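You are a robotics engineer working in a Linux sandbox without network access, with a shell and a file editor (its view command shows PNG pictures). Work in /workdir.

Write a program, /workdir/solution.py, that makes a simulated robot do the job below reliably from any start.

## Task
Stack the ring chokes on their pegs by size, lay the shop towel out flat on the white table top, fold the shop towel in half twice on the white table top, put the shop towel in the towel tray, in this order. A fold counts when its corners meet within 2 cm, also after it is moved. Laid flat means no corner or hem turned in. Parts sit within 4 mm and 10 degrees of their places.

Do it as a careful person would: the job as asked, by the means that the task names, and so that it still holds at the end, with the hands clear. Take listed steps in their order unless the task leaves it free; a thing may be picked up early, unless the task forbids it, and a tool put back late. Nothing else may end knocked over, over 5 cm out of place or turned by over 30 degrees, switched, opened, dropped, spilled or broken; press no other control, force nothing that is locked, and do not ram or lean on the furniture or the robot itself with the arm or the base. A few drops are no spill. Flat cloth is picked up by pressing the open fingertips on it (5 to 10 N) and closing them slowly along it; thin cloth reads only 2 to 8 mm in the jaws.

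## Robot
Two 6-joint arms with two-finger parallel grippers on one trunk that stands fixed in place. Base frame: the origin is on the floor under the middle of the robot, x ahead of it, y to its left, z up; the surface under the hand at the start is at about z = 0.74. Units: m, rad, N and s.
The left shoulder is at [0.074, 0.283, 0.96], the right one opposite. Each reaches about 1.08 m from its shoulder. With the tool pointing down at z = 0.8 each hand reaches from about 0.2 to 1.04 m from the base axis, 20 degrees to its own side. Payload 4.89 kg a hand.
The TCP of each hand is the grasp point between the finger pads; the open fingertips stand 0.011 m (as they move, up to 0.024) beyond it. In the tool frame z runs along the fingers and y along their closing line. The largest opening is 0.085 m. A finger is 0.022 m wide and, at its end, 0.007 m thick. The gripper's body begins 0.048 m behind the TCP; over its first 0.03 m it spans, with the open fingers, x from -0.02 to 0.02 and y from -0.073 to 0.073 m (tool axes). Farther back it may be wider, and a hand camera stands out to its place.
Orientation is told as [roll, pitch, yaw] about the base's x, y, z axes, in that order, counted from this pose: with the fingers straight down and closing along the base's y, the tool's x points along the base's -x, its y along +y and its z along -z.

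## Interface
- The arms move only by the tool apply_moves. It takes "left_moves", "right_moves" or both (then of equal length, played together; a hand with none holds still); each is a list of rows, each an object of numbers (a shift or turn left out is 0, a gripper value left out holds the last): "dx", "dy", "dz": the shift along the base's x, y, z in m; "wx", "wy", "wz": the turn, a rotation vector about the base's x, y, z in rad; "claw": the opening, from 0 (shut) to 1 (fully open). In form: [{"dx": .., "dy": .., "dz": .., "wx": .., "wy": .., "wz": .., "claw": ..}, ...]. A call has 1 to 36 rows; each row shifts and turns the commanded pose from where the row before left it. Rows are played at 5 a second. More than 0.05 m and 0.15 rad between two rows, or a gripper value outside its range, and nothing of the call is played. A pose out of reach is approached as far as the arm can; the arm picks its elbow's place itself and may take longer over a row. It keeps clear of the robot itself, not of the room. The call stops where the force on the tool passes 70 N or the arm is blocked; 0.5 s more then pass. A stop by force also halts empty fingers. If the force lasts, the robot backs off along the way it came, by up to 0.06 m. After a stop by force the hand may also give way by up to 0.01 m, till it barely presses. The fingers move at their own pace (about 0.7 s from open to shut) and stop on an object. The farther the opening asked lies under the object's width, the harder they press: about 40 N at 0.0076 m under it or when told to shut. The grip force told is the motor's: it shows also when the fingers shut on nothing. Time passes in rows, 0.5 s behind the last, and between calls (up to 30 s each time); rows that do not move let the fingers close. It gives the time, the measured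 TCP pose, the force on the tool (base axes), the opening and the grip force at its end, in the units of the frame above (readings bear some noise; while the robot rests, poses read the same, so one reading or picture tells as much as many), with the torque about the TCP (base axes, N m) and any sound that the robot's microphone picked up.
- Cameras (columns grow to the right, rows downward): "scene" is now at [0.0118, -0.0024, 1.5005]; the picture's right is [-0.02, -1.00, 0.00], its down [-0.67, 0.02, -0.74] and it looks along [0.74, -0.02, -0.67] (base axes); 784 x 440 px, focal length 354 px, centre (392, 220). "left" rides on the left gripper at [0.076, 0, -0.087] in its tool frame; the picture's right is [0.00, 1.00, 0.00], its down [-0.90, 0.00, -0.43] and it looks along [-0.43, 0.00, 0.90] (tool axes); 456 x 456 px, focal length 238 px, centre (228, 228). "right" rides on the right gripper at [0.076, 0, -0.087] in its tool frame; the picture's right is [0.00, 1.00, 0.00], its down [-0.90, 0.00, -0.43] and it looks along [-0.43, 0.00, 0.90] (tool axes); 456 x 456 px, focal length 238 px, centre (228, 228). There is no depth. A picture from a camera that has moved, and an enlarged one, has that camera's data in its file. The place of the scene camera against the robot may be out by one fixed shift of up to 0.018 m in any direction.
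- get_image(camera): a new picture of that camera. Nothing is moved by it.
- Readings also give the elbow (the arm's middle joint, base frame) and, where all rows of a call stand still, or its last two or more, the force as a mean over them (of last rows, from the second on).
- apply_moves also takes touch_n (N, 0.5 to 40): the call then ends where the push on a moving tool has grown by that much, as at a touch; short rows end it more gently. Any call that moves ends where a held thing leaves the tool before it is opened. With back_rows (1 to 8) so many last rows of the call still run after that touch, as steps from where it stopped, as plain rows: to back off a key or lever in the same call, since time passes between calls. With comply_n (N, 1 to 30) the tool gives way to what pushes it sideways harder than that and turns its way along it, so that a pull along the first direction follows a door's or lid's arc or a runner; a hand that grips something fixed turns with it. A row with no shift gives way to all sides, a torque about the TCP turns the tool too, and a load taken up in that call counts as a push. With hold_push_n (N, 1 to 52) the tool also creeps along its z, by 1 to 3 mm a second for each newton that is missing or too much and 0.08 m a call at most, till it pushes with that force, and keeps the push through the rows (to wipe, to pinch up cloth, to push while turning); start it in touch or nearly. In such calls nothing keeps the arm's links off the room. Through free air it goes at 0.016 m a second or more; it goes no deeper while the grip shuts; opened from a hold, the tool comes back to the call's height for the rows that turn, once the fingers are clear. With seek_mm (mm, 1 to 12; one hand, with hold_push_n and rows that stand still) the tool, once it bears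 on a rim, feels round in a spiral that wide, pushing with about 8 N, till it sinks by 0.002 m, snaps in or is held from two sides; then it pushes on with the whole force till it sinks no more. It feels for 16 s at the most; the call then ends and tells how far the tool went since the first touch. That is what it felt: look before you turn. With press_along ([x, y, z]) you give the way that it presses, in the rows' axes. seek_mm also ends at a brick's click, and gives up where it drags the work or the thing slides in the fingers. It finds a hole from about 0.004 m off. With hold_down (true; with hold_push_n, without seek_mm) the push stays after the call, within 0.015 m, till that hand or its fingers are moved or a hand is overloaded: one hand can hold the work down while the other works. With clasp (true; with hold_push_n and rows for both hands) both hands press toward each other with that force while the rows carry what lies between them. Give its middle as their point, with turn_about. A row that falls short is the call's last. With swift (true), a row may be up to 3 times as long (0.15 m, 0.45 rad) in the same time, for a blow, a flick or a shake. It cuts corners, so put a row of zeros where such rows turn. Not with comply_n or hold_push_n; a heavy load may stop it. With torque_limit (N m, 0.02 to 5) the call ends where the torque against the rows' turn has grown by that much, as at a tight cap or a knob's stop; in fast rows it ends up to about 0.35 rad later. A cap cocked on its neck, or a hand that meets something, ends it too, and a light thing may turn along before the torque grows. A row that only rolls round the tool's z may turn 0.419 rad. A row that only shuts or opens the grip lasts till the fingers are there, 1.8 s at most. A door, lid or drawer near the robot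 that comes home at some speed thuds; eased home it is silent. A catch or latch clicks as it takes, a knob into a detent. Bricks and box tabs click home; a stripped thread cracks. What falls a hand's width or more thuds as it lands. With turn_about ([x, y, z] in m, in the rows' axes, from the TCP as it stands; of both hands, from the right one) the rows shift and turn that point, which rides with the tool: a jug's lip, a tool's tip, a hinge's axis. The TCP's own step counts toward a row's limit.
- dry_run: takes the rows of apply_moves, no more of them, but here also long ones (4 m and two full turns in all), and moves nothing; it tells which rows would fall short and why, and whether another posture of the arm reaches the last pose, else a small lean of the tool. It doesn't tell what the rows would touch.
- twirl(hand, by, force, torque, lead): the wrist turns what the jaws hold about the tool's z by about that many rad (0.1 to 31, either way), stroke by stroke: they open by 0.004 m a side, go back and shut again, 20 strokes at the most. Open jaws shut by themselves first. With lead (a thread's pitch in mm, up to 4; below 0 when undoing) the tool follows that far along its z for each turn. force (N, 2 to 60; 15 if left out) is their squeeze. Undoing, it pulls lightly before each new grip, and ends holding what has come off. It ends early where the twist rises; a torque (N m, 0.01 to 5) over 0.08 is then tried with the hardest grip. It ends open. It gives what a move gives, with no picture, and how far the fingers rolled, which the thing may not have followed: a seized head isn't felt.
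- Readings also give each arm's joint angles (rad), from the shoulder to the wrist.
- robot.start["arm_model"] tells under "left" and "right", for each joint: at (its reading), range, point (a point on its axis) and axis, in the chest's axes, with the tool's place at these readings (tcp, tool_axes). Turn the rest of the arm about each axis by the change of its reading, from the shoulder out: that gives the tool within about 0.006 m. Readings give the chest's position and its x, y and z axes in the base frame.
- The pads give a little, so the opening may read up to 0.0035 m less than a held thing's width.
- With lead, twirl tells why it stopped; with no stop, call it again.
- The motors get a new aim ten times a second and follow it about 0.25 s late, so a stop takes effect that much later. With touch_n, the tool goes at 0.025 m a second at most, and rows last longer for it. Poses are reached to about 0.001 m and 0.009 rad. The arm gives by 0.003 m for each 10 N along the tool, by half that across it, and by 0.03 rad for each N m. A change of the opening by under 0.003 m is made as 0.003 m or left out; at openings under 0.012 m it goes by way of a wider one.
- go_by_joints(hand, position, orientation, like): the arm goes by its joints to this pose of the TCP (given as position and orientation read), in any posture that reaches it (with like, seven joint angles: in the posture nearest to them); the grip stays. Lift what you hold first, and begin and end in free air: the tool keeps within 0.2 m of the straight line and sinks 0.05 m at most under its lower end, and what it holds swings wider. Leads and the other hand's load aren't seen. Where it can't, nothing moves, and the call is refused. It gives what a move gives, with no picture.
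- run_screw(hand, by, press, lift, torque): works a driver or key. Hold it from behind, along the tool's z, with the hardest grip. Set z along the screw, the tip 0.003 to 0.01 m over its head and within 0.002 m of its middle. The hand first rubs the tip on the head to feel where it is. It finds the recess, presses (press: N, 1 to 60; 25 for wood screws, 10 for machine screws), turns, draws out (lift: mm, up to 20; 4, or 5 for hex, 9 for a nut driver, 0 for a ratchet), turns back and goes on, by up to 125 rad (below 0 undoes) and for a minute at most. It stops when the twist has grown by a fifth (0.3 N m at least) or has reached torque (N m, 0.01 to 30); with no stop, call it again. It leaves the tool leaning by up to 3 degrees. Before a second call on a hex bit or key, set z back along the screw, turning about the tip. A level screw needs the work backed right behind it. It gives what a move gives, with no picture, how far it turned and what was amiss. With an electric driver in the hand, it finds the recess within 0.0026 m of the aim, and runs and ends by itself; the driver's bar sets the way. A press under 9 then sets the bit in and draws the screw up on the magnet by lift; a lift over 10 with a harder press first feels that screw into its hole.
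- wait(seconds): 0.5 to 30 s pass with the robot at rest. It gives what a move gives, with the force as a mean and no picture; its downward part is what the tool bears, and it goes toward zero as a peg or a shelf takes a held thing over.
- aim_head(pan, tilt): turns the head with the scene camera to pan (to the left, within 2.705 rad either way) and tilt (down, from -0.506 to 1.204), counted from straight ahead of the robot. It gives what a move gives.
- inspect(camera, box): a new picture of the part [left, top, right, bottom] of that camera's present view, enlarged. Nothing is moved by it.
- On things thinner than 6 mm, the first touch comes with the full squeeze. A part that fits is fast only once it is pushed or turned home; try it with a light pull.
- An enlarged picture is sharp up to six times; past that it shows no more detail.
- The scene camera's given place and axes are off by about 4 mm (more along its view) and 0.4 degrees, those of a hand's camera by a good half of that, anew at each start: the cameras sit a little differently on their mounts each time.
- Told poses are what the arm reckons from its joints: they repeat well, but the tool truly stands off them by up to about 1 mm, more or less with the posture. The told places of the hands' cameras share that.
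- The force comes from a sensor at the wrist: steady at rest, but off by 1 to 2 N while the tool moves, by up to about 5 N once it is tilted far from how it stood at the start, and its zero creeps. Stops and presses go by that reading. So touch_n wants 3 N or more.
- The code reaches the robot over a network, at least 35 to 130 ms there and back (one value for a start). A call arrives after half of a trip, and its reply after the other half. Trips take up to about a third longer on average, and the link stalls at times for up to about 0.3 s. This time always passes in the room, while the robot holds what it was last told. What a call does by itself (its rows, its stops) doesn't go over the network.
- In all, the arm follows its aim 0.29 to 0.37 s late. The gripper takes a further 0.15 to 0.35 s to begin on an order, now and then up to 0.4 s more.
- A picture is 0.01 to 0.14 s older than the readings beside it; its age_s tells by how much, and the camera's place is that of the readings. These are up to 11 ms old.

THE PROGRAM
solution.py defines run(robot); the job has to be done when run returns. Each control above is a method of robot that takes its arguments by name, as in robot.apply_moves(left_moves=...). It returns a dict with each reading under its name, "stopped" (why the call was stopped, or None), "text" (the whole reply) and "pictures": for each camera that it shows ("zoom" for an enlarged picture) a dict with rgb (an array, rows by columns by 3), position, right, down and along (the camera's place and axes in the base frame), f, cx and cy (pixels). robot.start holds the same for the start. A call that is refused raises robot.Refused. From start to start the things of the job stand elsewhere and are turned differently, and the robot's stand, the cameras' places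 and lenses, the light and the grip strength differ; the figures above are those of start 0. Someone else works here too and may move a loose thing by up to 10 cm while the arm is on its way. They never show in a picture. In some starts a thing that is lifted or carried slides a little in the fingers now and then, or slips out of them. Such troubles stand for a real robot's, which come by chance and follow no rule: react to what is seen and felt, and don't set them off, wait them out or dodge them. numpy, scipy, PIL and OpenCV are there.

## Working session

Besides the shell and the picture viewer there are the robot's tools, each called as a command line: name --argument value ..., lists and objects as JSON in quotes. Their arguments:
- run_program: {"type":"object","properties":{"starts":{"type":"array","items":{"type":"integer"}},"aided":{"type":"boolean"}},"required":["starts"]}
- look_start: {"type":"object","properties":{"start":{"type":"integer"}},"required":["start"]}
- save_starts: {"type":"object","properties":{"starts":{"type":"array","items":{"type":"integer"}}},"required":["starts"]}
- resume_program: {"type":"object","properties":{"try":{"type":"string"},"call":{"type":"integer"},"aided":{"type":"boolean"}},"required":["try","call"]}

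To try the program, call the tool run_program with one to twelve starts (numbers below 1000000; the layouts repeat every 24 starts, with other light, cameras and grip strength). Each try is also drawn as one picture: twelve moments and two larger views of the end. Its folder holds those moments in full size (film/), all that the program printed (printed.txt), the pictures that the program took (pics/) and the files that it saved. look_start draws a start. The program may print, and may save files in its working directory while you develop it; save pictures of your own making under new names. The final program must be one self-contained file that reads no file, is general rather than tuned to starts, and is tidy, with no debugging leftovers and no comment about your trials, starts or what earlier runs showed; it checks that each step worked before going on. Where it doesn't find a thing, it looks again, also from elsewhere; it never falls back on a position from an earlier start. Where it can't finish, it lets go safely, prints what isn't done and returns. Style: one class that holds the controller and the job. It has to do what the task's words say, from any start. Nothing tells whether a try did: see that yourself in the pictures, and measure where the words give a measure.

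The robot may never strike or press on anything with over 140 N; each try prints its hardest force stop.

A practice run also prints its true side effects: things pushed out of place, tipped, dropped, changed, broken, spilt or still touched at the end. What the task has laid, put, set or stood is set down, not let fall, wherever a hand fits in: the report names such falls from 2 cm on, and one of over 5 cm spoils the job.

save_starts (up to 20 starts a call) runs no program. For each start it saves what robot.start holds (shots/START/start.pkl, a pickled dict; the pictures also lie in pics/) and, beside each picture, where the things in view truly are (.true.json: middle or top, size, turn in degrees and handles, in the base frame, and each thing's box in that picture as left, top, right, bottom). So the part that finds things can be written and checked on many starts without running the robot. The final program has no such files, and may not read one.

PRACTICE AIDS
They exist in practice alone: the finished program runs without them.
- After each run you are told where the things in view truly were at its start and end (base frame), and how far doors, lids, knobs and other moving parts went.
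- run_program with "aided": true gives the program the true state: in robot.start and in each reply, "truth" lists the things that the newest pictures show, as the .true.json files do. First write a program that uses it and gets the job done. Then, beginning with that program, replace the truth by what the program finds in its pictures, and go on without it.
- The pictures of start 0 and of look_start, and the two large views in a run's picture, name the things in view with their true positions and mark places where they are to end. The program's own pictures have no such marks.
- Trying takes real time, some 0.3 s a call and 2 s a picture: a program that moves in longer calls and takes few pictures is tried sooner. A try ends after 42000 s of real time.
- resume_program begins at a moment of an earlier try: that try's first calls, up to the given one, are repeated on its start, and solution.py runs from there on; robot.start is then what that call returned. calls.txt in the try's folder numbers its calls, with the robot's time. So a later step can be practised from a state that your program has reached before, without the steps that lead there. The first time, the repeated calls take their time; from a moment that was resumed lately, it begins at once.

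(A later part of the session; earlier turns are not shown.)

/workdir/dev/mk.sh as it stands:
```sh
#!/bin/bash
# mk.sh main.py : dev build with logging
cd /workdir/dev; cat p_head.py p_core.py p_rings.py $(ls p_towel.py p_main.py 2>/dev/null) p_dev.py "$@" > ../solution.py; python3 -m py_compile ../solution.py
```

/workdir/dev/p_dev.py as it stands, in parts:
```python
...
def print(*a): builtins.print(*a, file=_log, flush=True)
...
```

```bash
cd /workdir && cat dev/p_rings.py
```

```text
    # ---------------------------------------------------------------- finding chokes and pegs

    @staticmethod
    def choke_outline(pic, centre, size):
        """The pixels of the outer outline of a level choke."""
        tube = CHOKE_HEIGHT[size] / 2
        out = np.c_[heading(np.linspace(0, 2 * np.pi, 48, endpoint=False)).T, np.zeros(48)]
        core = centre + (CHOKE_RADIUS[size] - tube) * out
        sight = core - pic.position
        slope = np.arctan2((sight * out).sum(axis=1), -sight[:, 2])
        return project(pic, core + tube * (np.cos(slope)[:, None] * out + np.outer(np.sin(slope), [0, 0, 1])))

    def fit_choke(self, pic, centre, size, search=0.006):
        """Shift a level choke till its outline lies on the edge of its colour in a picture."""
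        centre = np.array(centre, float)
        scale = pic.f / ((centre - pic.position) @ pic.axes[2])
        tinted = morph(pic.colours[..., 0] + pic.colours[..., 1] > 0.34, cv2.MORPH_CLOSE, max(1, 0.0012 * scale))
        for reach in np.maximum((search, search / 2, 0.002), 2.5 / scale):
            outline = self.choke_outline(pic, centre, size)
            normals = (np.roll(outline, 1, axis=0) - np.roll(outline, -1, axis=0))[:, ::-1] * (1, -1)
            normals /= np.linalg.norm(normals, axis=1, keepdims=True)
            normals *= np.sign((normals[0] * (outline[0] - outline.mean(axis=0))).sum())
            steps = np.linspace(-reach, reach, 25) * scale
            profile = read(tinted, outline[:, None] + normals[:, None] * steps[:, None])
            profile = np.maximum.accumulate(profile[:, ::-1], axis=1)
            good = (profile[:, 0] < 0.2) & (profile[:, -1] > 0.8)
            if good.sum() < 10:
                return SimpleNamespace(centre=centre, size=size, quality=0.0)
            offsets = (profile[good].mean(axis=1) - 0.5) * 2 * reach
            slopes = [((self.choke_outline(pic, centre + 1e-4 * axis, size) - outline) * normals).sum(axis=1)
                      for axis in np.eye(3)[:2]]
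            design = np.c_[np.transpose(slopes)[good] / (1e-4 * scale), np.ones(good.sum())]
            weights = np.ones(len(offsets))
            for _ in range(5):
                change = np.linalg.lstsq(np.vstack([design * weights[:, None], np.eye(3) * 0.3]),
                                         np.r_[offsets * weights, 0, 0, 0], rcond=None)[0]
                weights = 1 / np.hypot(1, (offsets - design @ change) / 0.0005)
            centre[:2] += change[:2]
        fitting = np.abs(offsets - design @ change) < max(0.0008, 0.7 / scale)
        return SimpleNamespace(centre=centre, size=size, swell=change[2],
                               quality=fitting.sum() / len(outline) * (abs(change[2]) < 0.0022))

    def find_chokes(self, pic, view):
        """The chokes that lie loose in a top view. One that is partly hidden has a low quality."""
        copper = morph(morph(is_copper(view.colours), cv2.MORPH_CLOSE, 0.003 / view.cell),
                       cv2.MORPH_OPEN, 0.002 / view.cell)
        depth = ndimage.distance_transform_edt(ndimage.binary_fill_holes(copper)) * view.cell
        chokes = []
        while depth.max() > 0.0055:
            spot = view.xy[np.unravel_index(ndimage.gaussian_filter(depth, 1).argmax(), depth.shape)]
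            fits = [self.fit_choke(pic, np.r_[spot, self.table_z + height / 2], size)
                    for size, height in enumerate(CHOKE_HEIGHT)]
            choke = max(fits, key=lambda fit: fit.quality)
            if choke.quality < 0.3:
                choke.centre[:2] = spot
            depth[np.linalg.norm(view.xy - spot, axis=-1) < CHOKE_RADIUS[choke.size] + 0.008] = 0
            if not self.on_peg(pic, choke.centre):
                chokes.append(choke)
        return chokes

    def on_peg(self, pic, point):
        """Whether a point of a picture is in line with one of the pegs."""
        heights = np.linspace(self.table_z + BOARD_THICKNESS, self.table_z + 0.075, 12)
        line = on_level(pic, project(pic, point), heights[:, None])[:, :2]
        return any(np.linalg.norm(line - peg.xy, axis=1).min() < CHOKE_RADIUS[size]
                   for size, peg in enumerate(self.pegs or []))

    def calibrate(self, scene_pic):
        """Correct the places of all three cameras from their pictures of the same chokes."""
        chokes = [choke for choke in self.find_chokes(scene_pic, self.overview) if choke.quality > 0.4]
        if len(chokes) < 3:
            return
        spots = np.array([choke.centre for choke in chokes])
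        middle = spots[:, :2].mean(axis=0)
        pics = [("scene", scene_pic)]
        for hand, shift, height, yaw in (("left", (-0.08, 0.0), 0.20, 0.0), ("left", (0, 0.12), 0.18, -1.5),
                                         ("left", (0.03, 0.03), 0.11, 1.5), ("left", (0, -0.1), 0.16, 1.5),
                                         ("right", (-0.06, -0.12), 0.20, 0.0), ("right", (0, -0.12), 0.15, 1.5)):
            goal = self.within_reach(hand, np.r_[middle + shift, self.table_z + height, yaw, 0, 0])
            self.park([other for other in HANDS if other != hand])
            self.travel({hand: goal}, opening=FULL_OPENING)
            pics.append((hand, self.look(hand, spots)))
        self.park(["right"])
        sightings = []
        for camera, pic in pics:
            view = self.table_view(pic, middle, 0.3, self.table_z + 0.008, 0.0015)
            for found in self.find_chokes(pic, view):
                index = np.linalg.norm(spots - found.centre, axis=1).argmin()
                if found.quality > 0.6 and found.size == chokes[index].size and gap(found.centre, spots[index]) < 0.04:
                    sightings.append((camera, pic.told, project(pic, found.centre), index))
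        cameras = list(self.mount)
        spread = np.array([[0.012 if camera == "scene" else 0.003] * 3 + [0.006] * 3 for camera in cameras])

        def misfit(values):
            mounts, shifts = values[:18].reshape(3, 6), values[18:].reshape(-1, 2)
            errors = [(mounts / spread).ravel(), shifts.ravel() / 0.05]
            for camera, told, pixel, index in sightings:
                seen = on_level(self.mounted(told, mounts[cameras.index(camera)]), pixel, spots[index, 2])
                errors.append((seen[:2] - spots[index, :2] - shifts[index]) / (0.001 if camera == "scene" else 0.0004))
            return np.concatenate(errors)

        solved = optimize.least_squares(misfit, np.zeros(18 + 2 * len(spots)), loss="soft_l1", x_scale=0.003)
        self.mount = dict(zip(cameras, solved.x[:18].reshape(3, 6)))

    def find_board(self, pic):
        """The peg board's middle and rough pegs, from the tips that stand out against the table."""
        view = self.table_view(pic, self.table.mean(axis=0), np.ptp(self.table, axis=0) / 2,
                               self.table_z + BOARD_THICKNESS, 0.001)
        parts = blobs(morph(is_wood(view.colours), cv2.MORPH_CLOSE, 2), 8000)
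        if not parts:
            return None
        wood = ndimage.binary_fill_holes(parts[0])
        body = morph(wood, cv2.MORPH_OPEN, 18)
        corners = cv2.boxPoints(cv2.minAreaRect(view.xy[body].astype(np.float32))).astype(float)
        along = unit(max(corners[1] - corners[0], corners[2] - corners[1], key=np.linalg.norm))
        across = left_of(along) * np.sign(left_of(along) @ (corners[0] - pic.position[:2]))
        middle = corners.mean(axis=0)
        tips = wood & ((view.xy - middle) @ across > ((corners - middle) @ across).max() + 0.002)
        sight = middle - pic.position[:2]
        middle = middle + across * BOARD_THICKNESS / 2 * (sight @ across) / (pic.position[2] - self.table_z)
        pegs = []
        for tip in blobs(tips, 15)[:3]:
            sight = unit(view.xy[tip].mean(axis=0) - pic.position[:2])
            xy = pic.position[:2] + sight * ((middle - pic.position[:2]) @ across) / (sight @ across)
            pegs.append(SimpleNamespace(xy=xy, radius=np.ptp(view.xy[tip] @ left_of(sight)) / 2, count=0))
        if len(pegs) < 3:
            return None
        half = np.abs((corners - middle) @ np.transpose([across, left_of(across)])).mean(axis=0)
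        return SimpleNamespace(middle=middle, across=across, half=half), sorted(pegs, key=lambda peg: peg.radius)

    def sight_peg(self, pic, peg):
        """A peg's tip against the table: the upright plane it stands in, its radius and its top."""
        sight, cell = unit(peg.xy - pic.position[:2]), 0.00025
        sides, heights = np.arange(-140, 141) * cell, self.table_z + np.arange(120, 420) * cell
        points = np.zeros((len(heights), len(sides), 3))
        points[..., :2], points[..., 2] = peg.xy + np.outer(sides, left_of(sight)), heights[:, None]
        colours = read(pic.colours, project(pic, points))
        wood, bare = colours[..., 1] > 0.16, is_table(colours, 0.1)
        runs, _ = ndimage.label(wood, [[0, 0, 0], [1, 1, 1], [0, 0, 0]])
        slices = np.array([(heights[row.start], sides[run].mean(), (run.stop - run.start) * cell / 2)
                           for row, run in ndimage.find_objects(runs)
                           if 8 < run.stop - run.start < 110 and 12 <= run.start and run.stop < len(sides) - 12
                           and bare[row, run.start - 12:run.start - 8].all() and bare[row, run.stop + 8:run.stop + 12].all()
                           and abs(sides[run].mean()) < 0.02 and not is_copper(colours[row, run]).all()])
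        if len(slices) < 24:
            return None
        slices = slices[np.abs(slices[:, 1] - np.median(slices[:, 1])) < 0.002]
        end = slices[:, 0].max(initial=0)
        slices = slices[slices[:, 0] > end - 0.025]
        if len(slices) < 24:
            return None
        radius = np.percentile(slices[:, 2], 70)
        side = np.median(slices[np.abs(slices[:, 2] - radius) < 0.001, 1])
        if not bare[np.abs(heights - end - 0.003).argmin(), np.abs(sides - side).argmin()]:
            return None
        xy = peg.xy + side * left_of(sight)
        top = end - radius * (pic.position[2] - end) / gap(xy, pic.position[:2])
        return SimpleNamespace(normal=left_of(sight), xy=xy, radius=radius, top=top)

    def find_pegs(self):
        """Find the board from afar, then each peg from several sides; the thinnest comes first."""
        found = self.find_board(self.survey())
        if found:
            found = self.find_board(self.look_around("scene", found[0].middle, 0.16)) or found
        for y in np.linspace(self.table[1, 1] - 0.2, self.table[0, 1] + 0.2, 4):
            if not found:
                hand = "left" if y > -0.1 else "right"
                self.park()
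                self.travel({hand: pose_at((self.table[0, 0] + 0.1, y, self.table_z + 0.2), 0, (0.4, 0))})
                found = self.find_board(self.look_around(hand, (self.table[:, 0].mean(), y), 0.3))
        if not found:
            raise RuntimeError("the peg board was not found")
        self.park(["right"])
        self.board, pegs = found
        for peg in pegs:
            self.measure_peg(peg)
        self.pegs = sorted(pegs, key=lambda peg: peg.radius)

    def measure_peg(self, peg):
        pics = []
        for angle in (0.6, 0.0, -0.6, -0.3, 0.3, 0.8, -0.8):
            yaw = bearing(self.board.across) + angle
            pose = np.r_[peg.xy - 0.075 * heading(yaw), self.table_z + 0.14, yaw, 0.6 * heading(yaw)]
            self.travel({"left": pose}, opening=FULL_OPENING)
            pics.append(self.look_around("left", peg.xy, 0.05, self.table_z + 0.05))
            if len(pics) >= 3 and self.place_peg(peg, pics):
                return
        raise RuntimeError("the pegs could not be measured")

    def place_peg(self, peg, pics):
        for _ in range(2):
            seen = [sighting for sighting in (self.sight_peg(pic, peg) for pic in pics) if sighting]
            normals = np.array([sighting.normal for sighting in seen])
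            if len(seen) < 3 or np.linalg.svd(normals)[1].min() < 0.4:
                return False
            offsets = np.array([sighting.normal @ sighting.xy for sighting in seen])
            peg.xy = np.linalg.lstsq(normals, offsets, rcond=None)[0]
            peg.radius = np.median([sighting.radius for sighting in seen])
            peg.top = np.median([sighting.top for sighting in seen])
        return np.median(np.abs(normals @ peg.xy - offsets)) < 0.001

    # ---------------------------------------------------------------- stacking

    def room_for_fingers(self, choke, yaw, others, from_cloth):
        """The least gap between the hand, open around a choke, and what stands near it."""
        def spots(widths, depths):
            return np.array([choke.centre[:2] + side * width * left_of(heading(yaw)) + depth * heading(yaw)
                             for side in (-1, 1) for width in widths for depth in depths])

        tips = spots(CHOKE_RADIUS[choke.size] + np.array([0.002, 0.009, 0.017]), (-0.011, 0, 0.011))
        body = np.vstack([spots((0, 0.035, 0.073), (-0.02, 0.02)), spots((0.02,), (-0.06, -0.09))])
        over_board = (tips - self.board.middle) @ np.transpose([self.board.across, left_of(self.board.across)])
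        gaps = [(np.abs(over_board) - self.board.half).max(axis=1).min(),
                cell_values(self.overview, from_cloth, tips).min()]
        gaps += [np.linalg.norm(tips - other.centre[:2], axis=1).min() - CHOKE_RADIUS[other.size] for other in others]
        gaps += [np.linalg.norm(body - peg.xy, axis=1).min() - (CHOKE_RADIUS[size] if peg.count else peg.radius)
                 for size, peg in enumerate(self.pegs)]
        return min(gaps)

    def grasp_pose(self, centre, size, yaw):
        """The pose whose pads shut on a choke's middle, leaned about the closing line if it is far."""
        beyond = tip_length(2 * CHOKE_RADIUS[size]) - CHOKE_HEIGHT[size] / 2 + 0.0015
        away = heading(yaw) * np.sign(heading(yaw) @ self.outward("left", centre))
        for angle in np.arange(0, 0.8, 0.04):
            pose = pose_at(centre, yaw, angle * away, beyond - 0.011 * np.tan(angle))
            if self.spare_reach("left", pose + (0, 0, 0.03, 0, 0, 0)) > 0.002:
                return pose
        return None

    def plan_grasp(self, choke, others):
        """The best way to take a choke, with the room that it leaves the fingers."""
        from_cloth = ndimage.distance_transform_edt(~cloth_mask(self.overview)) * self.overview.cell - 0.004
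        plans = []
        for yaw in np.radians(np.arange(-120, 121, 10)):
            pose = self.grasp_pose(choke.centre, choke.size, yaw)
            if pose is not None:
                room = self.room_for_fingers(choke, yaw, others, from_cloth)
                cost = 0.02 * np.hypot(*pose[4:]) + 0.0005 * abs(yaw - np.pi / 2) - min(room, 0.012)
                plans.append(SimpleNamespace(choke=choke, pose=pose, room=room, cost=cost))
        return min(plans, key=lambda plan: plan.cost, default=None)

    def pick_choke(self, plan):
        """Look at a choke from close by and take it; returns its middle in the hand's axes, or None."""
        size, centre = plan.choke.size, plan.choke.centre
        width = 2 * CHOKE_RADIUS[size]
        self.travel({"left": self.within_reach("left", plan.pose + (0, 0, 0.085, 0, 0, 0))},
                    opening=width + np.clip(2 * plan.room + 0.004, 0.008, 0.016), height=0.085)
        seen = self.fit_choke(self.look_around("left", centre, 0.05), centre, size, search=0.008)
        print("  hover", np.round((seen.centre - centre) * 1000, 1), round(seen.quality, 2), self.vs_truth(seen.centre))  # DEV
        if seen.quality < 0.35:
            return None
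        pose = plan.pose + np.r_[seen.centre - centre, 0, 0, 0]
        self.move({"left": [pose + (0, 0, 0.028, 0, 0, 0)]})
        self.settle_at("left", pose + (0, 0, 0.028, 0, 0, 0))
        self.move({"left": [pose]}, step=0.005, touch_n=5)
        if self.pose("left")[2] > pose[2] + 0.003:
            print("  blocked", self.pose("left") - pose)  # DEV
            return None
        self.grip(["left"], 0)
        pose = self.pose("left")
        print("  width", self.opening("left"), self.now["left_grasp_force"], np.round((pose - plan.pose)[:3] * 1000, 1))  # DEV
        if abs(self.opening("left") - width) > 0.004:
            self.grip(["left"], width + 0.012)
            return None
        return turn_of(pose).inv().apply(seen.centre - pose[:3]) * (1, 0, 1)

    def holds_choke(self, size):
        return abs(self.opening("left") - 2 * CHOKE_RADIUS[size]) < 0.005

    @staticmethod
    def carrying(grasp, held, centre, yaw):
        """The pose with another yaw that has a held choke level at some place."""
        pose = np.r_[centre, yaw, Rotation.from_rotvec([0, 0, yaw - grasp[3]]).apply(np.r_[grasp[4:], 0])[:2]]
        pose[:3] -= turn_of(pose).apply(held)
        return pose

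    def set_choke_down(self, size, grasp, held):
        """Put a held choke on a free spot of the table, to be taken anew."""
        spot = self.free_spot("left", self.board.middle - 0.16 * self.board.across, 0.06)
        self.travel({"left": self.carrying(grasp, held, np.r_[spot, self.table_z + 0.04], grasp[3])})
        self.move({"left": [self.shifted("left", (0, 0, -0.05))]}, step=0.005, touch_n=4)
        self.grip(["left"], 2 * CHOKE_RADIUS[size] + 0.014)

    def thread_choke(self, size, over, held):
        """Lower a held choke from over its peg onto the stack; tells whether it came to rest there."""
        peg, height = self.pegs[size], CHOKE_HEIGHT[size]
        seat = self.table_z + BOARD_THICKNESS + (peg.count + 0.5) * height - turn_of(over).apply(held)[2]
        for attempt in range(3):
            if attempt:
                self.play({"left": [{}, {}]}, hold_push_n=6, seek_mm=4, press_along=DOWN)
                print("  seek", self.now["text"].split(chr(10))[0][:250], self.now["stopped"], self.pose("left")[2] - seat)  # DEV
            if self.pose("left")[2] > seat + 0.001:
                self.move({"left": [self.shifted("left", (0, 0, seat - 0.004 - self.pose("left")[2]))]},
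                          step=0.005, touch_n=4)
            print("  thread", np.round((self.pose("left")[2] - seat) * 1000, 1), self.force("left"), np.round((self.pose("left") - over)[:2] * 1000, 1))  # DEV
            if not self.holds_choke(size):
                return False
            if self.pose("left")[2] < seat + 0.003:
                peg.xy = peg.xy + np.clip((self.pose("left") - over)[:2] / 2, -0.001, 0.001)
                return True
        return False

    def stack_choke(self, plan):
        """Take one choke to its peg; tells whether it is on."""
        size, peg = plan.choke.size, self.pegs[plan.choke.size]
        held = self.pick_choke(plan)
        if held is None:
            return False
        grasp = self.pose("left")
        clear = max(other.top for other in self.pegs) + CHOKE_HEIGHT[size] / 2 + 0.008
        yaws = bearing(self.board.across) + np.array([-1, 1]) * np.pi / 2
        yaw = min(yaws, key=lambda yaw: abs(yaw - grasp[3]))
        before = np.r_[peg.xy - 0.11 * self.board.across, clear]
        self.travel({"left": self.carrying(grasp, held, before, yaw)}, height=0.08)
        if not self.holds_choke(size):
            print("  LOST")  # DEV
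            return False
        over = self.carrying(grasp, held, np.r_[peg.xy, clear], yaw)
        if self.spare_reach("left", over) < 0 or np.hypot(*grasp[4:]) > 0.35:
            self.set_choke_down(size, grasp, held)
            return False
        self.move({"left": [over, over - (0, 0, clear - peg.top - CHOKE_HEIGHT[size] / 2 - 0.004, 0, 0, 0)]}, rest=2)
        self.settle_at("left", np.r_[over[:2], self.pose("left")[2], over[3:]])
        threaded = self.thread_choke(size, over, held)
        if threaded:
            self.grip(["left"], 2 * CHOKE_RADIUS[size] + 0.012)
            peg.count += 1
        self.move({"left": [np.r_[self.pose("left")[:2], over[2:]]]})
        if not threaded and self.holds_choke(size):
            self.set_choke_down(size, grasp, held)
        return threaded

    def slide(self, spot, shift, above=0.0):
        """Press shut fingertips on what lies at a spot, if it is so high, and slide it along."""
        yaw = (bearing(shift) + np.pi) % np.pi - np.pi / 2
        poses = {hand: self.within_reach(hand, pose_at(np.r_[spot, self.table_z + 0.04], yaw)) for hand in HANDS}
        hand = min(HANDS, key=lambda hand: np.inf if poses[hand] is None else np.hypot(*poses[hand][4:]))
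        self.park([other for other in HANDS if other != hand])
        self.travel({hand: poses[hand]}, opening=0)
        self.move({hand: [self.shifted(hand, (0, 0, -0.045))]}, step=0.004, touch_n=4)
        if self.tip(hand)[2] > self.table_z + above - 0.002:
            self.move({hand: [self.shifted(hand, np.r_[shift, 0])]}, step=0.006, hold_push_n=4, press_along=DOWN)

    def free_choke(self, choke):
        """Draw the towel off a choke that it crowds, or slide a hemmed-in choke into the open."""
        view, spot = self.overview, choke.centre[:2]
        distance = np.linalg.norm(view.xy - spot, axis=-1)
        cloth = cloth_mask(view)
        print("free", spot)  # DEV
        if (cloth & (distance < CHOKE_RADIUS[choke.size] + 0.015)).any():
            depth = ndimage.distance_transform_edt(cloth) * (distance < 0.065)
            on_cloth = view.xy[np.unravel_index(depth.argmax(), depth.shape)]
            self.slide(on_cloth, 0.06 * unit(on_cloth - spot))
            return
        own = (distance < CHOKE_RADIUS[choke.size] + 0.012) & morph(is_copper(view.colours), cv2.MORPH_DILATE, 3)
        room = ndimage.distance_transform_edt(morph(is_table(view.colours, 0.1) | own, cv2.MORPH_CLOSE, 2))
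        way = max(heading(np.arange(0, 2 * np.pi, np.pi / 8)).T,
                  key=lambda way: cell_values(view, room, spot + np.outer((0.015, 0.03, 0.05), way)).sum())
        self.slide(spot, 0.05 * way, above=0.008)

    def loose_chokes(self):
        """The chokes off the pegs, as the head sees them or else a hand that looks behind the stacks."""
        chokes = self.find_chokes(self.survey(), self.overview)
        if chokes:
            return chokes
        behind = self.board.middle + 0.08 * self.board.across
        self.travel({"left": self.within_reach("left", np.r_[behind, self.table_z + 0.2, 0, 0, 0])},
                    opening=FULL_OPENING)
        pic = self.look_around("left", behind, 0.16)
        return self.find_chokes(pic, self.table_view(pic, behind, 0.16, self.table_z + 0.008, 0.002))

    def stack_chokes(self):
        """Stack loose chokes till no more are seen; those that the stacks would hide go first."""
        for _ in range(12):
            chokes = self.loose_chokes()
            print("survey", [(c.size, round(c.quality, 2), self.vs_truth(c.centre)) for c in chokes])  # DEV
            if not chokes:
                return
            while chokes:
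                plans = [self.plan_grasp(choke, [other for other in chokes if other is not choke])
                         for choke in chokes if choke.quality > 0.4]
                plans = [plan for plan in plans if plan and plan.room > 0]
                if not plans:
                    self.free_choke(chokes[0])
                    break
                plan = min(plans, key=lambda plan: plan.cost - 0.05 * plan.pose[:2] @ self.board.across)
                chokes = [choke for choke in chokes if choke is not plan.choke]
                print("choke", plan.choke.size, np.round(plan.pose, 3), round(plan.room, 3), self.now["t"])  # DEV
                if not self.stack_choke(plan):
                    break
        raise RuntimeError("not all ring chokes are on their pegs")
```

```bash
cd /workdir && cat dev/p_dev.py dev/x_quick.py dev/x5.py dev/m_all.py dev/tv.py; ls runs | tail -20; python3 - <<'E'
import json,glob
f=sorted(glob.glob('shots/0/pics/*scene*.true.json'))
print(f)
for x in json.load(open(f[0])) if f else []: print(str(x)[:300])
E
```

```text
# DEV section
import builtins, time
_log = open('log.txt', 'w')
np.set_printoptions(precision=4, suppress=True, linewidth=200, legacy='1.25')
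def print(*a): builtins.print(*a, file=_log, flush=True)
class Spy:
    def __init__(s, robot):
        s.r = robot; s.start = robot.start; s.truth = robot.start.get('truth'); s.Refused = robot.Refused; s.n = 0; s.pics = 0
    def __getattr__(s, k):
        f = getattr(s.r, k)
        def g(**a):
            r = f(**a); s.n += 1
            if r.get('truth') is not None and k in ('inspect', 'get_image'): s.truth = r['truth']
            if k == 'apply_moves':
                for l in r['text'].split('\n'):
                    if 'out of reach' in l or 'sound' in l or 'clear' in l or 'blocked' in l or 'left the tool' in l: print('   !', s.n, l[:200])
            return r
        return g
def vs_truth(self, p):
    T = [t for t in self.robot.truth or [] if 'choke' in t['name']]
    if not T: return ''
    t = min(T, key=lambda t: gap(t['centre'], p))
    return f"{t['name'][0]}{np.round((p - t['centre']) * 1000, 1)} tilt {t['tilt']}"
Job.vs_truth = vs_truth
def _tw(self): return next((t for t in self.robot.truth or [] if t['name'] == 'shop towel'), None)
def vs_towel(self, towel=None):
    t = _tw(self)
    if not t: return ''
    C = np.array(t['own_corners'])
    if towel is None:
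        D = np.linalg.norm(C[:, None, :2] - C[None, :, :2], axis=-1)
        return f"open {t['lies_open']} maxgap {D.max() * 1000:.0f} " + str(np.round(C * 1000).astype(int).tolist()).replace(' ', '')
    return f"open {t['lies_open']} " + self.vs_points(towel.corners)
def vs_points(self, P):
    t = _tw(self)
    if not t: return ''
    C = np.array(t['own_corners']); out = []
    for p in P:
        c = C[np.linalg.norm(C[:, :2] - p, axis=1).argmin()]; out.append(np.round(np.r_[c[:2] - p, c[2] - .741] * 1000).astype(int).tolist())
    return 'true-seen ' + str(out).replace(' ', '')
def state(self, hs):
    return f"t{self.now['t']:.0f} n{self.robot.n} " + ' '.join(f"{h[0]}:w{self.opening(h)*1000:.1f} {str(np.round(self.tip(h)*1000).astype(int).tolist()).replace(' ', '')} lean{np.hypot(*self.pose(h)[4:]):.2f}" for h in hs)
Job.vs_towel = vs_towel; Job.vs_points = vs_points; Job.state = state; Job.P = {}

def start_no(job):
    M={0.68195853: 0, 0.55486599: 1, 0.61155852: 2, 0.57885576: 3, 0.56176049: 4, 0.55285867: 5, 0.5183513: 6, 0.54235302: 7, 0.67415687: 8, 0.64956822: 9, 0.63737033: 10, 0.57556285: 11, 0.69096143: 12, 0.61746569: 13, 0.67575349: 14, 0.57746182: 15, 0.55845132: 16, 0.55236207: 17, 0.59376589: 18, 0.53375754: 19, 0.52436469: 20, 0.60935282: 21, 0.51826973: 22, 0.5137521: 23}
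    s=job.robot.start; k=s['left_position'][0]+s['right_position'][0]*1e-4
    return M[min(M,key=lambda a:abs(a-k))]
def quick_setup(s):
    """calibrate, then move the rings out of the lane by truth"""
    n = start_no(s); dy = 0.05 if n in (15, 17, 23) else 0
    s.face_table(); s.table_z = 0.74; s.calibrate(s.survey())
    s.table = s.find_table(s.develop('scene', s.scene))
    s.board = SimpleNamespace(middle=np.array([.92, .235 + dy]), across=np.array([1., 0]), half=np.array([.04, .1]))
    spots = [np.array([x, y + dy]) for y in (0.48, 0.42, 0.36, 0.3) for x in (0.63, 0.69, 0.75, 0.81, 0.87, 0.93)]
    for _ in range(3):
        s.survey()
        R = [t for t in s.robot.truth if 'choke' in t['name']]; P = [np.array(t['centre']) for t in R]
        if all(c[1] > 0.175 + dy for c in P): break
        for i, t in enumerate(R):
            c = P[i]
            if c[1] > 0.175 + dy: continue
            size = CHOKE_NAMES.index(t['name'].split()[0])
            spot = max((p for p in spots if not (p[0] > 0.84 and p[1] < 0.38 + dy)), key=lambda p: min(.064, min(gap(p, q[:2]) for q in P)))
            g = s.grasp_pose(c, size, np.pi / 2 if c[0] < .83 or c[1] < .09 + dy else 0.0)
            s.travel({'left': g + (0, 0, .03, 0, 0, 0)}, opening=2 * CHOKE_RADIUS[size] + 0.012, height=0.04)
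            s.move({'left': [g]}); s.grip(['left'], 0)
            e = np.r_[spot, g[2] + 0.004, g[3:]]
            s.move({'left': [g + (0, 0, .035, -0, 0, 0), np.r_[0.78, g[1], g[2] + .035, g[3:]], e + (0, 0, .035, 0, 0, 0), e]}); s.grip(['left'], 2 * CHOKE_RADIUS[size] + 0.008)
            P[i] = np.r_[spot, c[2]]
    return n
def show(job, tag, height):
    job.park(); t = job.see_towel(height)
    print(tag, job.state([]), job.vs_towel(), 'top', _tw(job) and _tw(job)['top_z'])
    return t
V = {0: dict(h=.01, w=.05), 1: dict(h=.016, w=.05, deep=.008), 2: dict(h=.007, w=.05, deep=.015), 3: dict(h=.01, w=.03, sweep=.02, lean=1.12), 4: dict(h=.01, w=.07, push=8, lean=1.12, deep=.008),
     5: dict(h=.01, w=.05, push=3, m3=.05), 6: dict(h=.016, w=.03, m3=.085, lean=.9), 8: dict(h=.01, w=.05, sweep=.02, t3=.3, deep=.008)}
def run(robot):
    T = time.time()
    job = Job(Spy(robot))
    try:
        n = quick_setup(job); job.P = dict(passes=2, **V[n]); print(job.P)
        job.see_workplace(); job.feel_edge(); job.park(); print('edge', job.edge, job.lane, job.tray.middle, job.tray.half, job.state([]), time.time() - T)
        job.lay_flat()
        for _ in range(2):
            towel = job.bring_corners_over(job.lane)
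            if job.fold(towel, dict(zip(HANDS, job.hem_spots(towel, (MARGIN, -MARGIN))))): break
            job.park()
        show(job, 'F1', 0.004)
        for _ in range(2):
            strip = job.bring_end_over(np.array([0, 1]), job.tray.corners[:, 1].max() + 0.11, 0.004)
            if job.fold(strip, {'right': job.hem_spots(strip, [0.075])[0]}): break
            job.park()
        show(job, 'F2', 0.006)
        for _ in range(2):
            packet = job.bring_end_over(np.array([1, 0]), job.tray.corners[:, 1].max() + 0.17, 0.006)
            if job.put_in_tray(packet): break
            job.park()
        job.park(); job.look_around('scene', job.tray.middle, 0.17); print('END', job.vs_towel())
    except RuntimeError as e:
        print('ERR', e); builtins.print('ERR', e)
    print('end', job.now['t'], time.time() - T, job.robot.n)

def start_no(job):
    M={0.68195853: 0, 0.55486599: 1, 0.61155852: 2, 0.57885576: 3, 0.56176049: 4, 0.55285867: 5, 0.5183513: 6, 0.54235302: 7, 0.67415687: 8, 0.64956822: 9, 0.63737033: 10, 0.57556285: 11, 0.69096143: 12, 0.61746569: 13, 0.67575349: 14, 0.57746182: 15, 0.55845132: 16, 0.55236207: 17, 0.59376589: 18, 0.53375754: 19, 0.52436469: 20, 0.60935282: 21, 0.51826973: 22, 0.5137521: 23}
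    s=job.robot.start; k=s['left_position'][0]+s['right_position'][0]*1e-4
    return M[min(M,key=lambda a:abs(a-k))]
def show(job, tag, height):
    job.park(); t = job.see_towel(height); job.look_around('scene', t.middle, 0.16 if tag != 'F1' else 0.25)
    print(tag, job.state([]), job.vs_towel(), 'seen', np.round(t.corners * 1000).astype(int).tolist(), 'top', _tw(job) and _tw(job)['top_z'])
    return t
def run(robot):
    T = time.time()
    job = Job(Spy(robot)); n = start_no(job)
    job.P = dict(passes=7, end='hems' if n % 2 else 'crease')
    try:
        job.face_table()
        job.survey()
        job.feel_table(np.array([0.72, 0.15])); print('table', job.table.ravel(), job.table_z)
        job.calibrate(job.survey()); print({k: np.round(v * 1000, 1) for k, v in job.mount.items()}, job.now['t'], time.time() - T)
        job.table = job.find_table(job.develop('scene', job.scene)); print(job.table.ravel())
        job.find_pegs(); print(job.board, job.pegs, job.now['t'], time.time() - T)
        try: job.stack_chokes()
        except RuntimeError as e: print('ERR', e)
        print('RINGS', job.state([]), time.time() - T)
        for _ in range(3):
            towel = job.lay_flat()
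            print('FLAT', job.state([]), time.time() - T)
            if job.fold_lengthwise(towel) is not None: break
            job.park()
        else: raise RuntimeError('fold1')
        for _ in range(3):
            strip = show(job, 'F1', 0.004)
            if job.fold_across(strip) is not None: break
        else: raise RuntimeError('fold2')
        for _ in range(3):
            packet = show(job, 'F2', 0.006)
            tray = job.see_tray(); print('tray', tray.middle, tray.along, tray.half)
            if job.put_in_tray(packet, tray): break
        job.park(); job.look_around('scene', tray.middle, 0.17); print('END', job.vs_towel(), _tw(job))
    except RuntimeError as e:
        print('ERR', e); builtins.print('ERR', e)
    print('end', job.now['t'], time.time() - T, job.robot.n)
# tv.py out run starts idxs : montage of zoom pictures
import sys,glob,cv2,numpy as np
out,run=sys.argv[1:3]; S=sys.argv[3].split(','); I=[int(i) for i in sys.argv[4].split(',')]; H=int(sys.argv[5]) if len(sys.argv)>5 else 260
rows=[]
for s in S:
    F=sorted(glob.glob(f'runs/{run}_start{s}/pics/*zoom.png')); r=[]
    for i in I:
        W=int(H*1.45)
        if -len(F)<=i<len(F):
            im=cv2.imread(F[i]); h,w=im.shape[:2]
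            if w>h*1.45: c=int((w-h*1.45)/2); im=im[:,c:w-c]
            k=H/h; im=cv2.resize(im,(min(W,int(im.shape[1]*k)),H),interpolation=cv2.INTER_AREA); im=np.clip(im*1.25,0,255).astype(np.uint8)
            im=np.pad(im,((0,0),(0,W-im.shape[1]),(0,0)))
            cv2.putText(im,f'{s}:{i} {F[i][-12:-9]}',(4,16),0,.5,(0,255,255),1)
        else: im=np.zeros((H,W,3),np.uint8)
        r.append(im)
    rows.append(np.hstack(r))
cv2.imwrite(out,np.vstack(rows))
012_start8
013_start0
013_start1
013_start15
013_start2
013_start23
013_start3
013_start4
013_start5
013_start6
013_start8
014_start3
015_start0
015_start1
015_start2
015_start3
015_start4
015_start5
015_start6
015_start8
['shots/0/pics/000_scene.true.json']
time_s
things
```

```bash
cd /workdir && python3 - <<'E'
import json,glob
d=json.load(open('shots/0/pics/000_scene.true.json'))
for x in d['things']: 
    if 'choke' not in x['name']: print(str(x)[:600])
E
cat runs/015_start4/log.txt | head -60
```

```text
{'name': 'shop towel', 'centre': [0.862, -0.163, 0.746], 'corners': [[0.952, 0.003, 0.756], [0.661, -0.112, 0.743], [0.777, -0.345, 0.741], [1.069, -0.196, 0.741]], 'top_z': 0.764, 'own_corners': [[0.658, -0.142, 0.741], [0.777, -0.345, 0.741], [1.069, -0.196, 0.741], [0.963, -0.005, 0.741]], 'lies_open': 0.46, 'box': [385, 176, 500, 265]}
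{'name': 'white table top', 'top': [0.89, -0.13, 0.74], 'size': [1.28, 0.58], 'yaw': -90.0}
{'name': 'towel tray', 'top': [0.795, -0.535, 0.744], 'size': [0.258, 0.298], 'yaw': -90.0}
{'passes': 2, 'h': 0.01, 'w': 0.07, 'push': 7}
edge 0.5920000000000001 -0.12949999690055847 [ 0.793 -0.534] [0.165 0.14 ] t75 n39  215.4552788734436
  ends [ 647.  -18.  701. -222.] open 0.46 true-seen [[-10,-25,0],[-3,-4,0],[-15,3,0],[-13,-13,0]]
  press t85 n43 l:w0.0 [696,-16,744] lean0.00 r:w0.0 [750,-206,743] lean0.01 [0.6, 1.1]
  ends [ 564.  -35.  571. -233.] open 0.5 true-seen [[1,-19,-21],[7,-6,-13],[-14,27,0],[-9,-35,0]]
  take t108 n53 l:w1.9 [586,-35,745] lean1.00 r:w2.6 [590,-233,745] lean1.00 open 0.51 maxgap 403 [[561,-36,737],[579,-257,731],[903,-220,741],[906,-22,741]]
  taut 0.3783 3.2 -0.6
  taut 0.375 0.8
  hang t127 n61 l:w1.9 [612,57,1103] lean0.00 r:w2.6 [612,-316,1102] lean0.00
  shape [ -4. -27. -14. -15.] 1.01 [ 0.  2. 11.  5.] 14 open 0.95 true-seen [[5,2,0],[-5,1,0],[-63,18,1],[2,0,0]]
  ends [ 627.   60.  633. -347.] open 0.95 true-seen [[5,2,0],[-5,1,0],[-63,18,1],[2,1,0]]
  press t147 n69 l:w0.0 [678,61,742] lean0.00 r:w0.0 [682,-347,746] lean0.00 [1.2, 0.3]
  ends [ 570.   69.  587. -338.] open 0.93 true-seen [[27,-5,4],[-5,1,0],[-62,17,1],[2,0,0]]
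  press t160 n75 l:w0.0 [620,71,744] lean0.01 r:w0.0 [638,-336,745] lean0.00 [-0.2, 0.4]
  ends [ 565.   70.  576. -334.] open 0.91 true-seen [[29,-4,2],[-1,-2,-6],[-61,19,2],[1,1,0]]
  press t172 n81 l:w0.0 [614,72,743] lean0.00 r:w0.0 [626,-333,747] lean0.00 [-0.2, 0.8]
  ends [ 564.   69.  576. -334.] open 0.91 true-seen [[29,-3,2],[0,-2,-6],[-62,18,2],[2,1,0]]
  press t183 n87 l:w0.0 [615,71,744] lean0.00 r:w0.0 [626,-333,745] lean0.01 [0.6, 0.0]
ERR the shop towel could not be slid to the table's edge
end 189.2 954.0126023292542 90
```

View /workdir/start0/pics/000_scene.png

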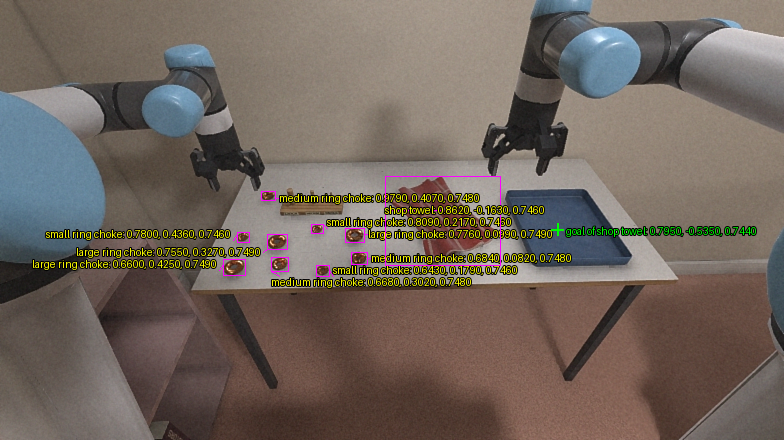

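```bash
cd /workdir && dev/mk.sh x_quick.py x5.py
```

```text
(no output)
```

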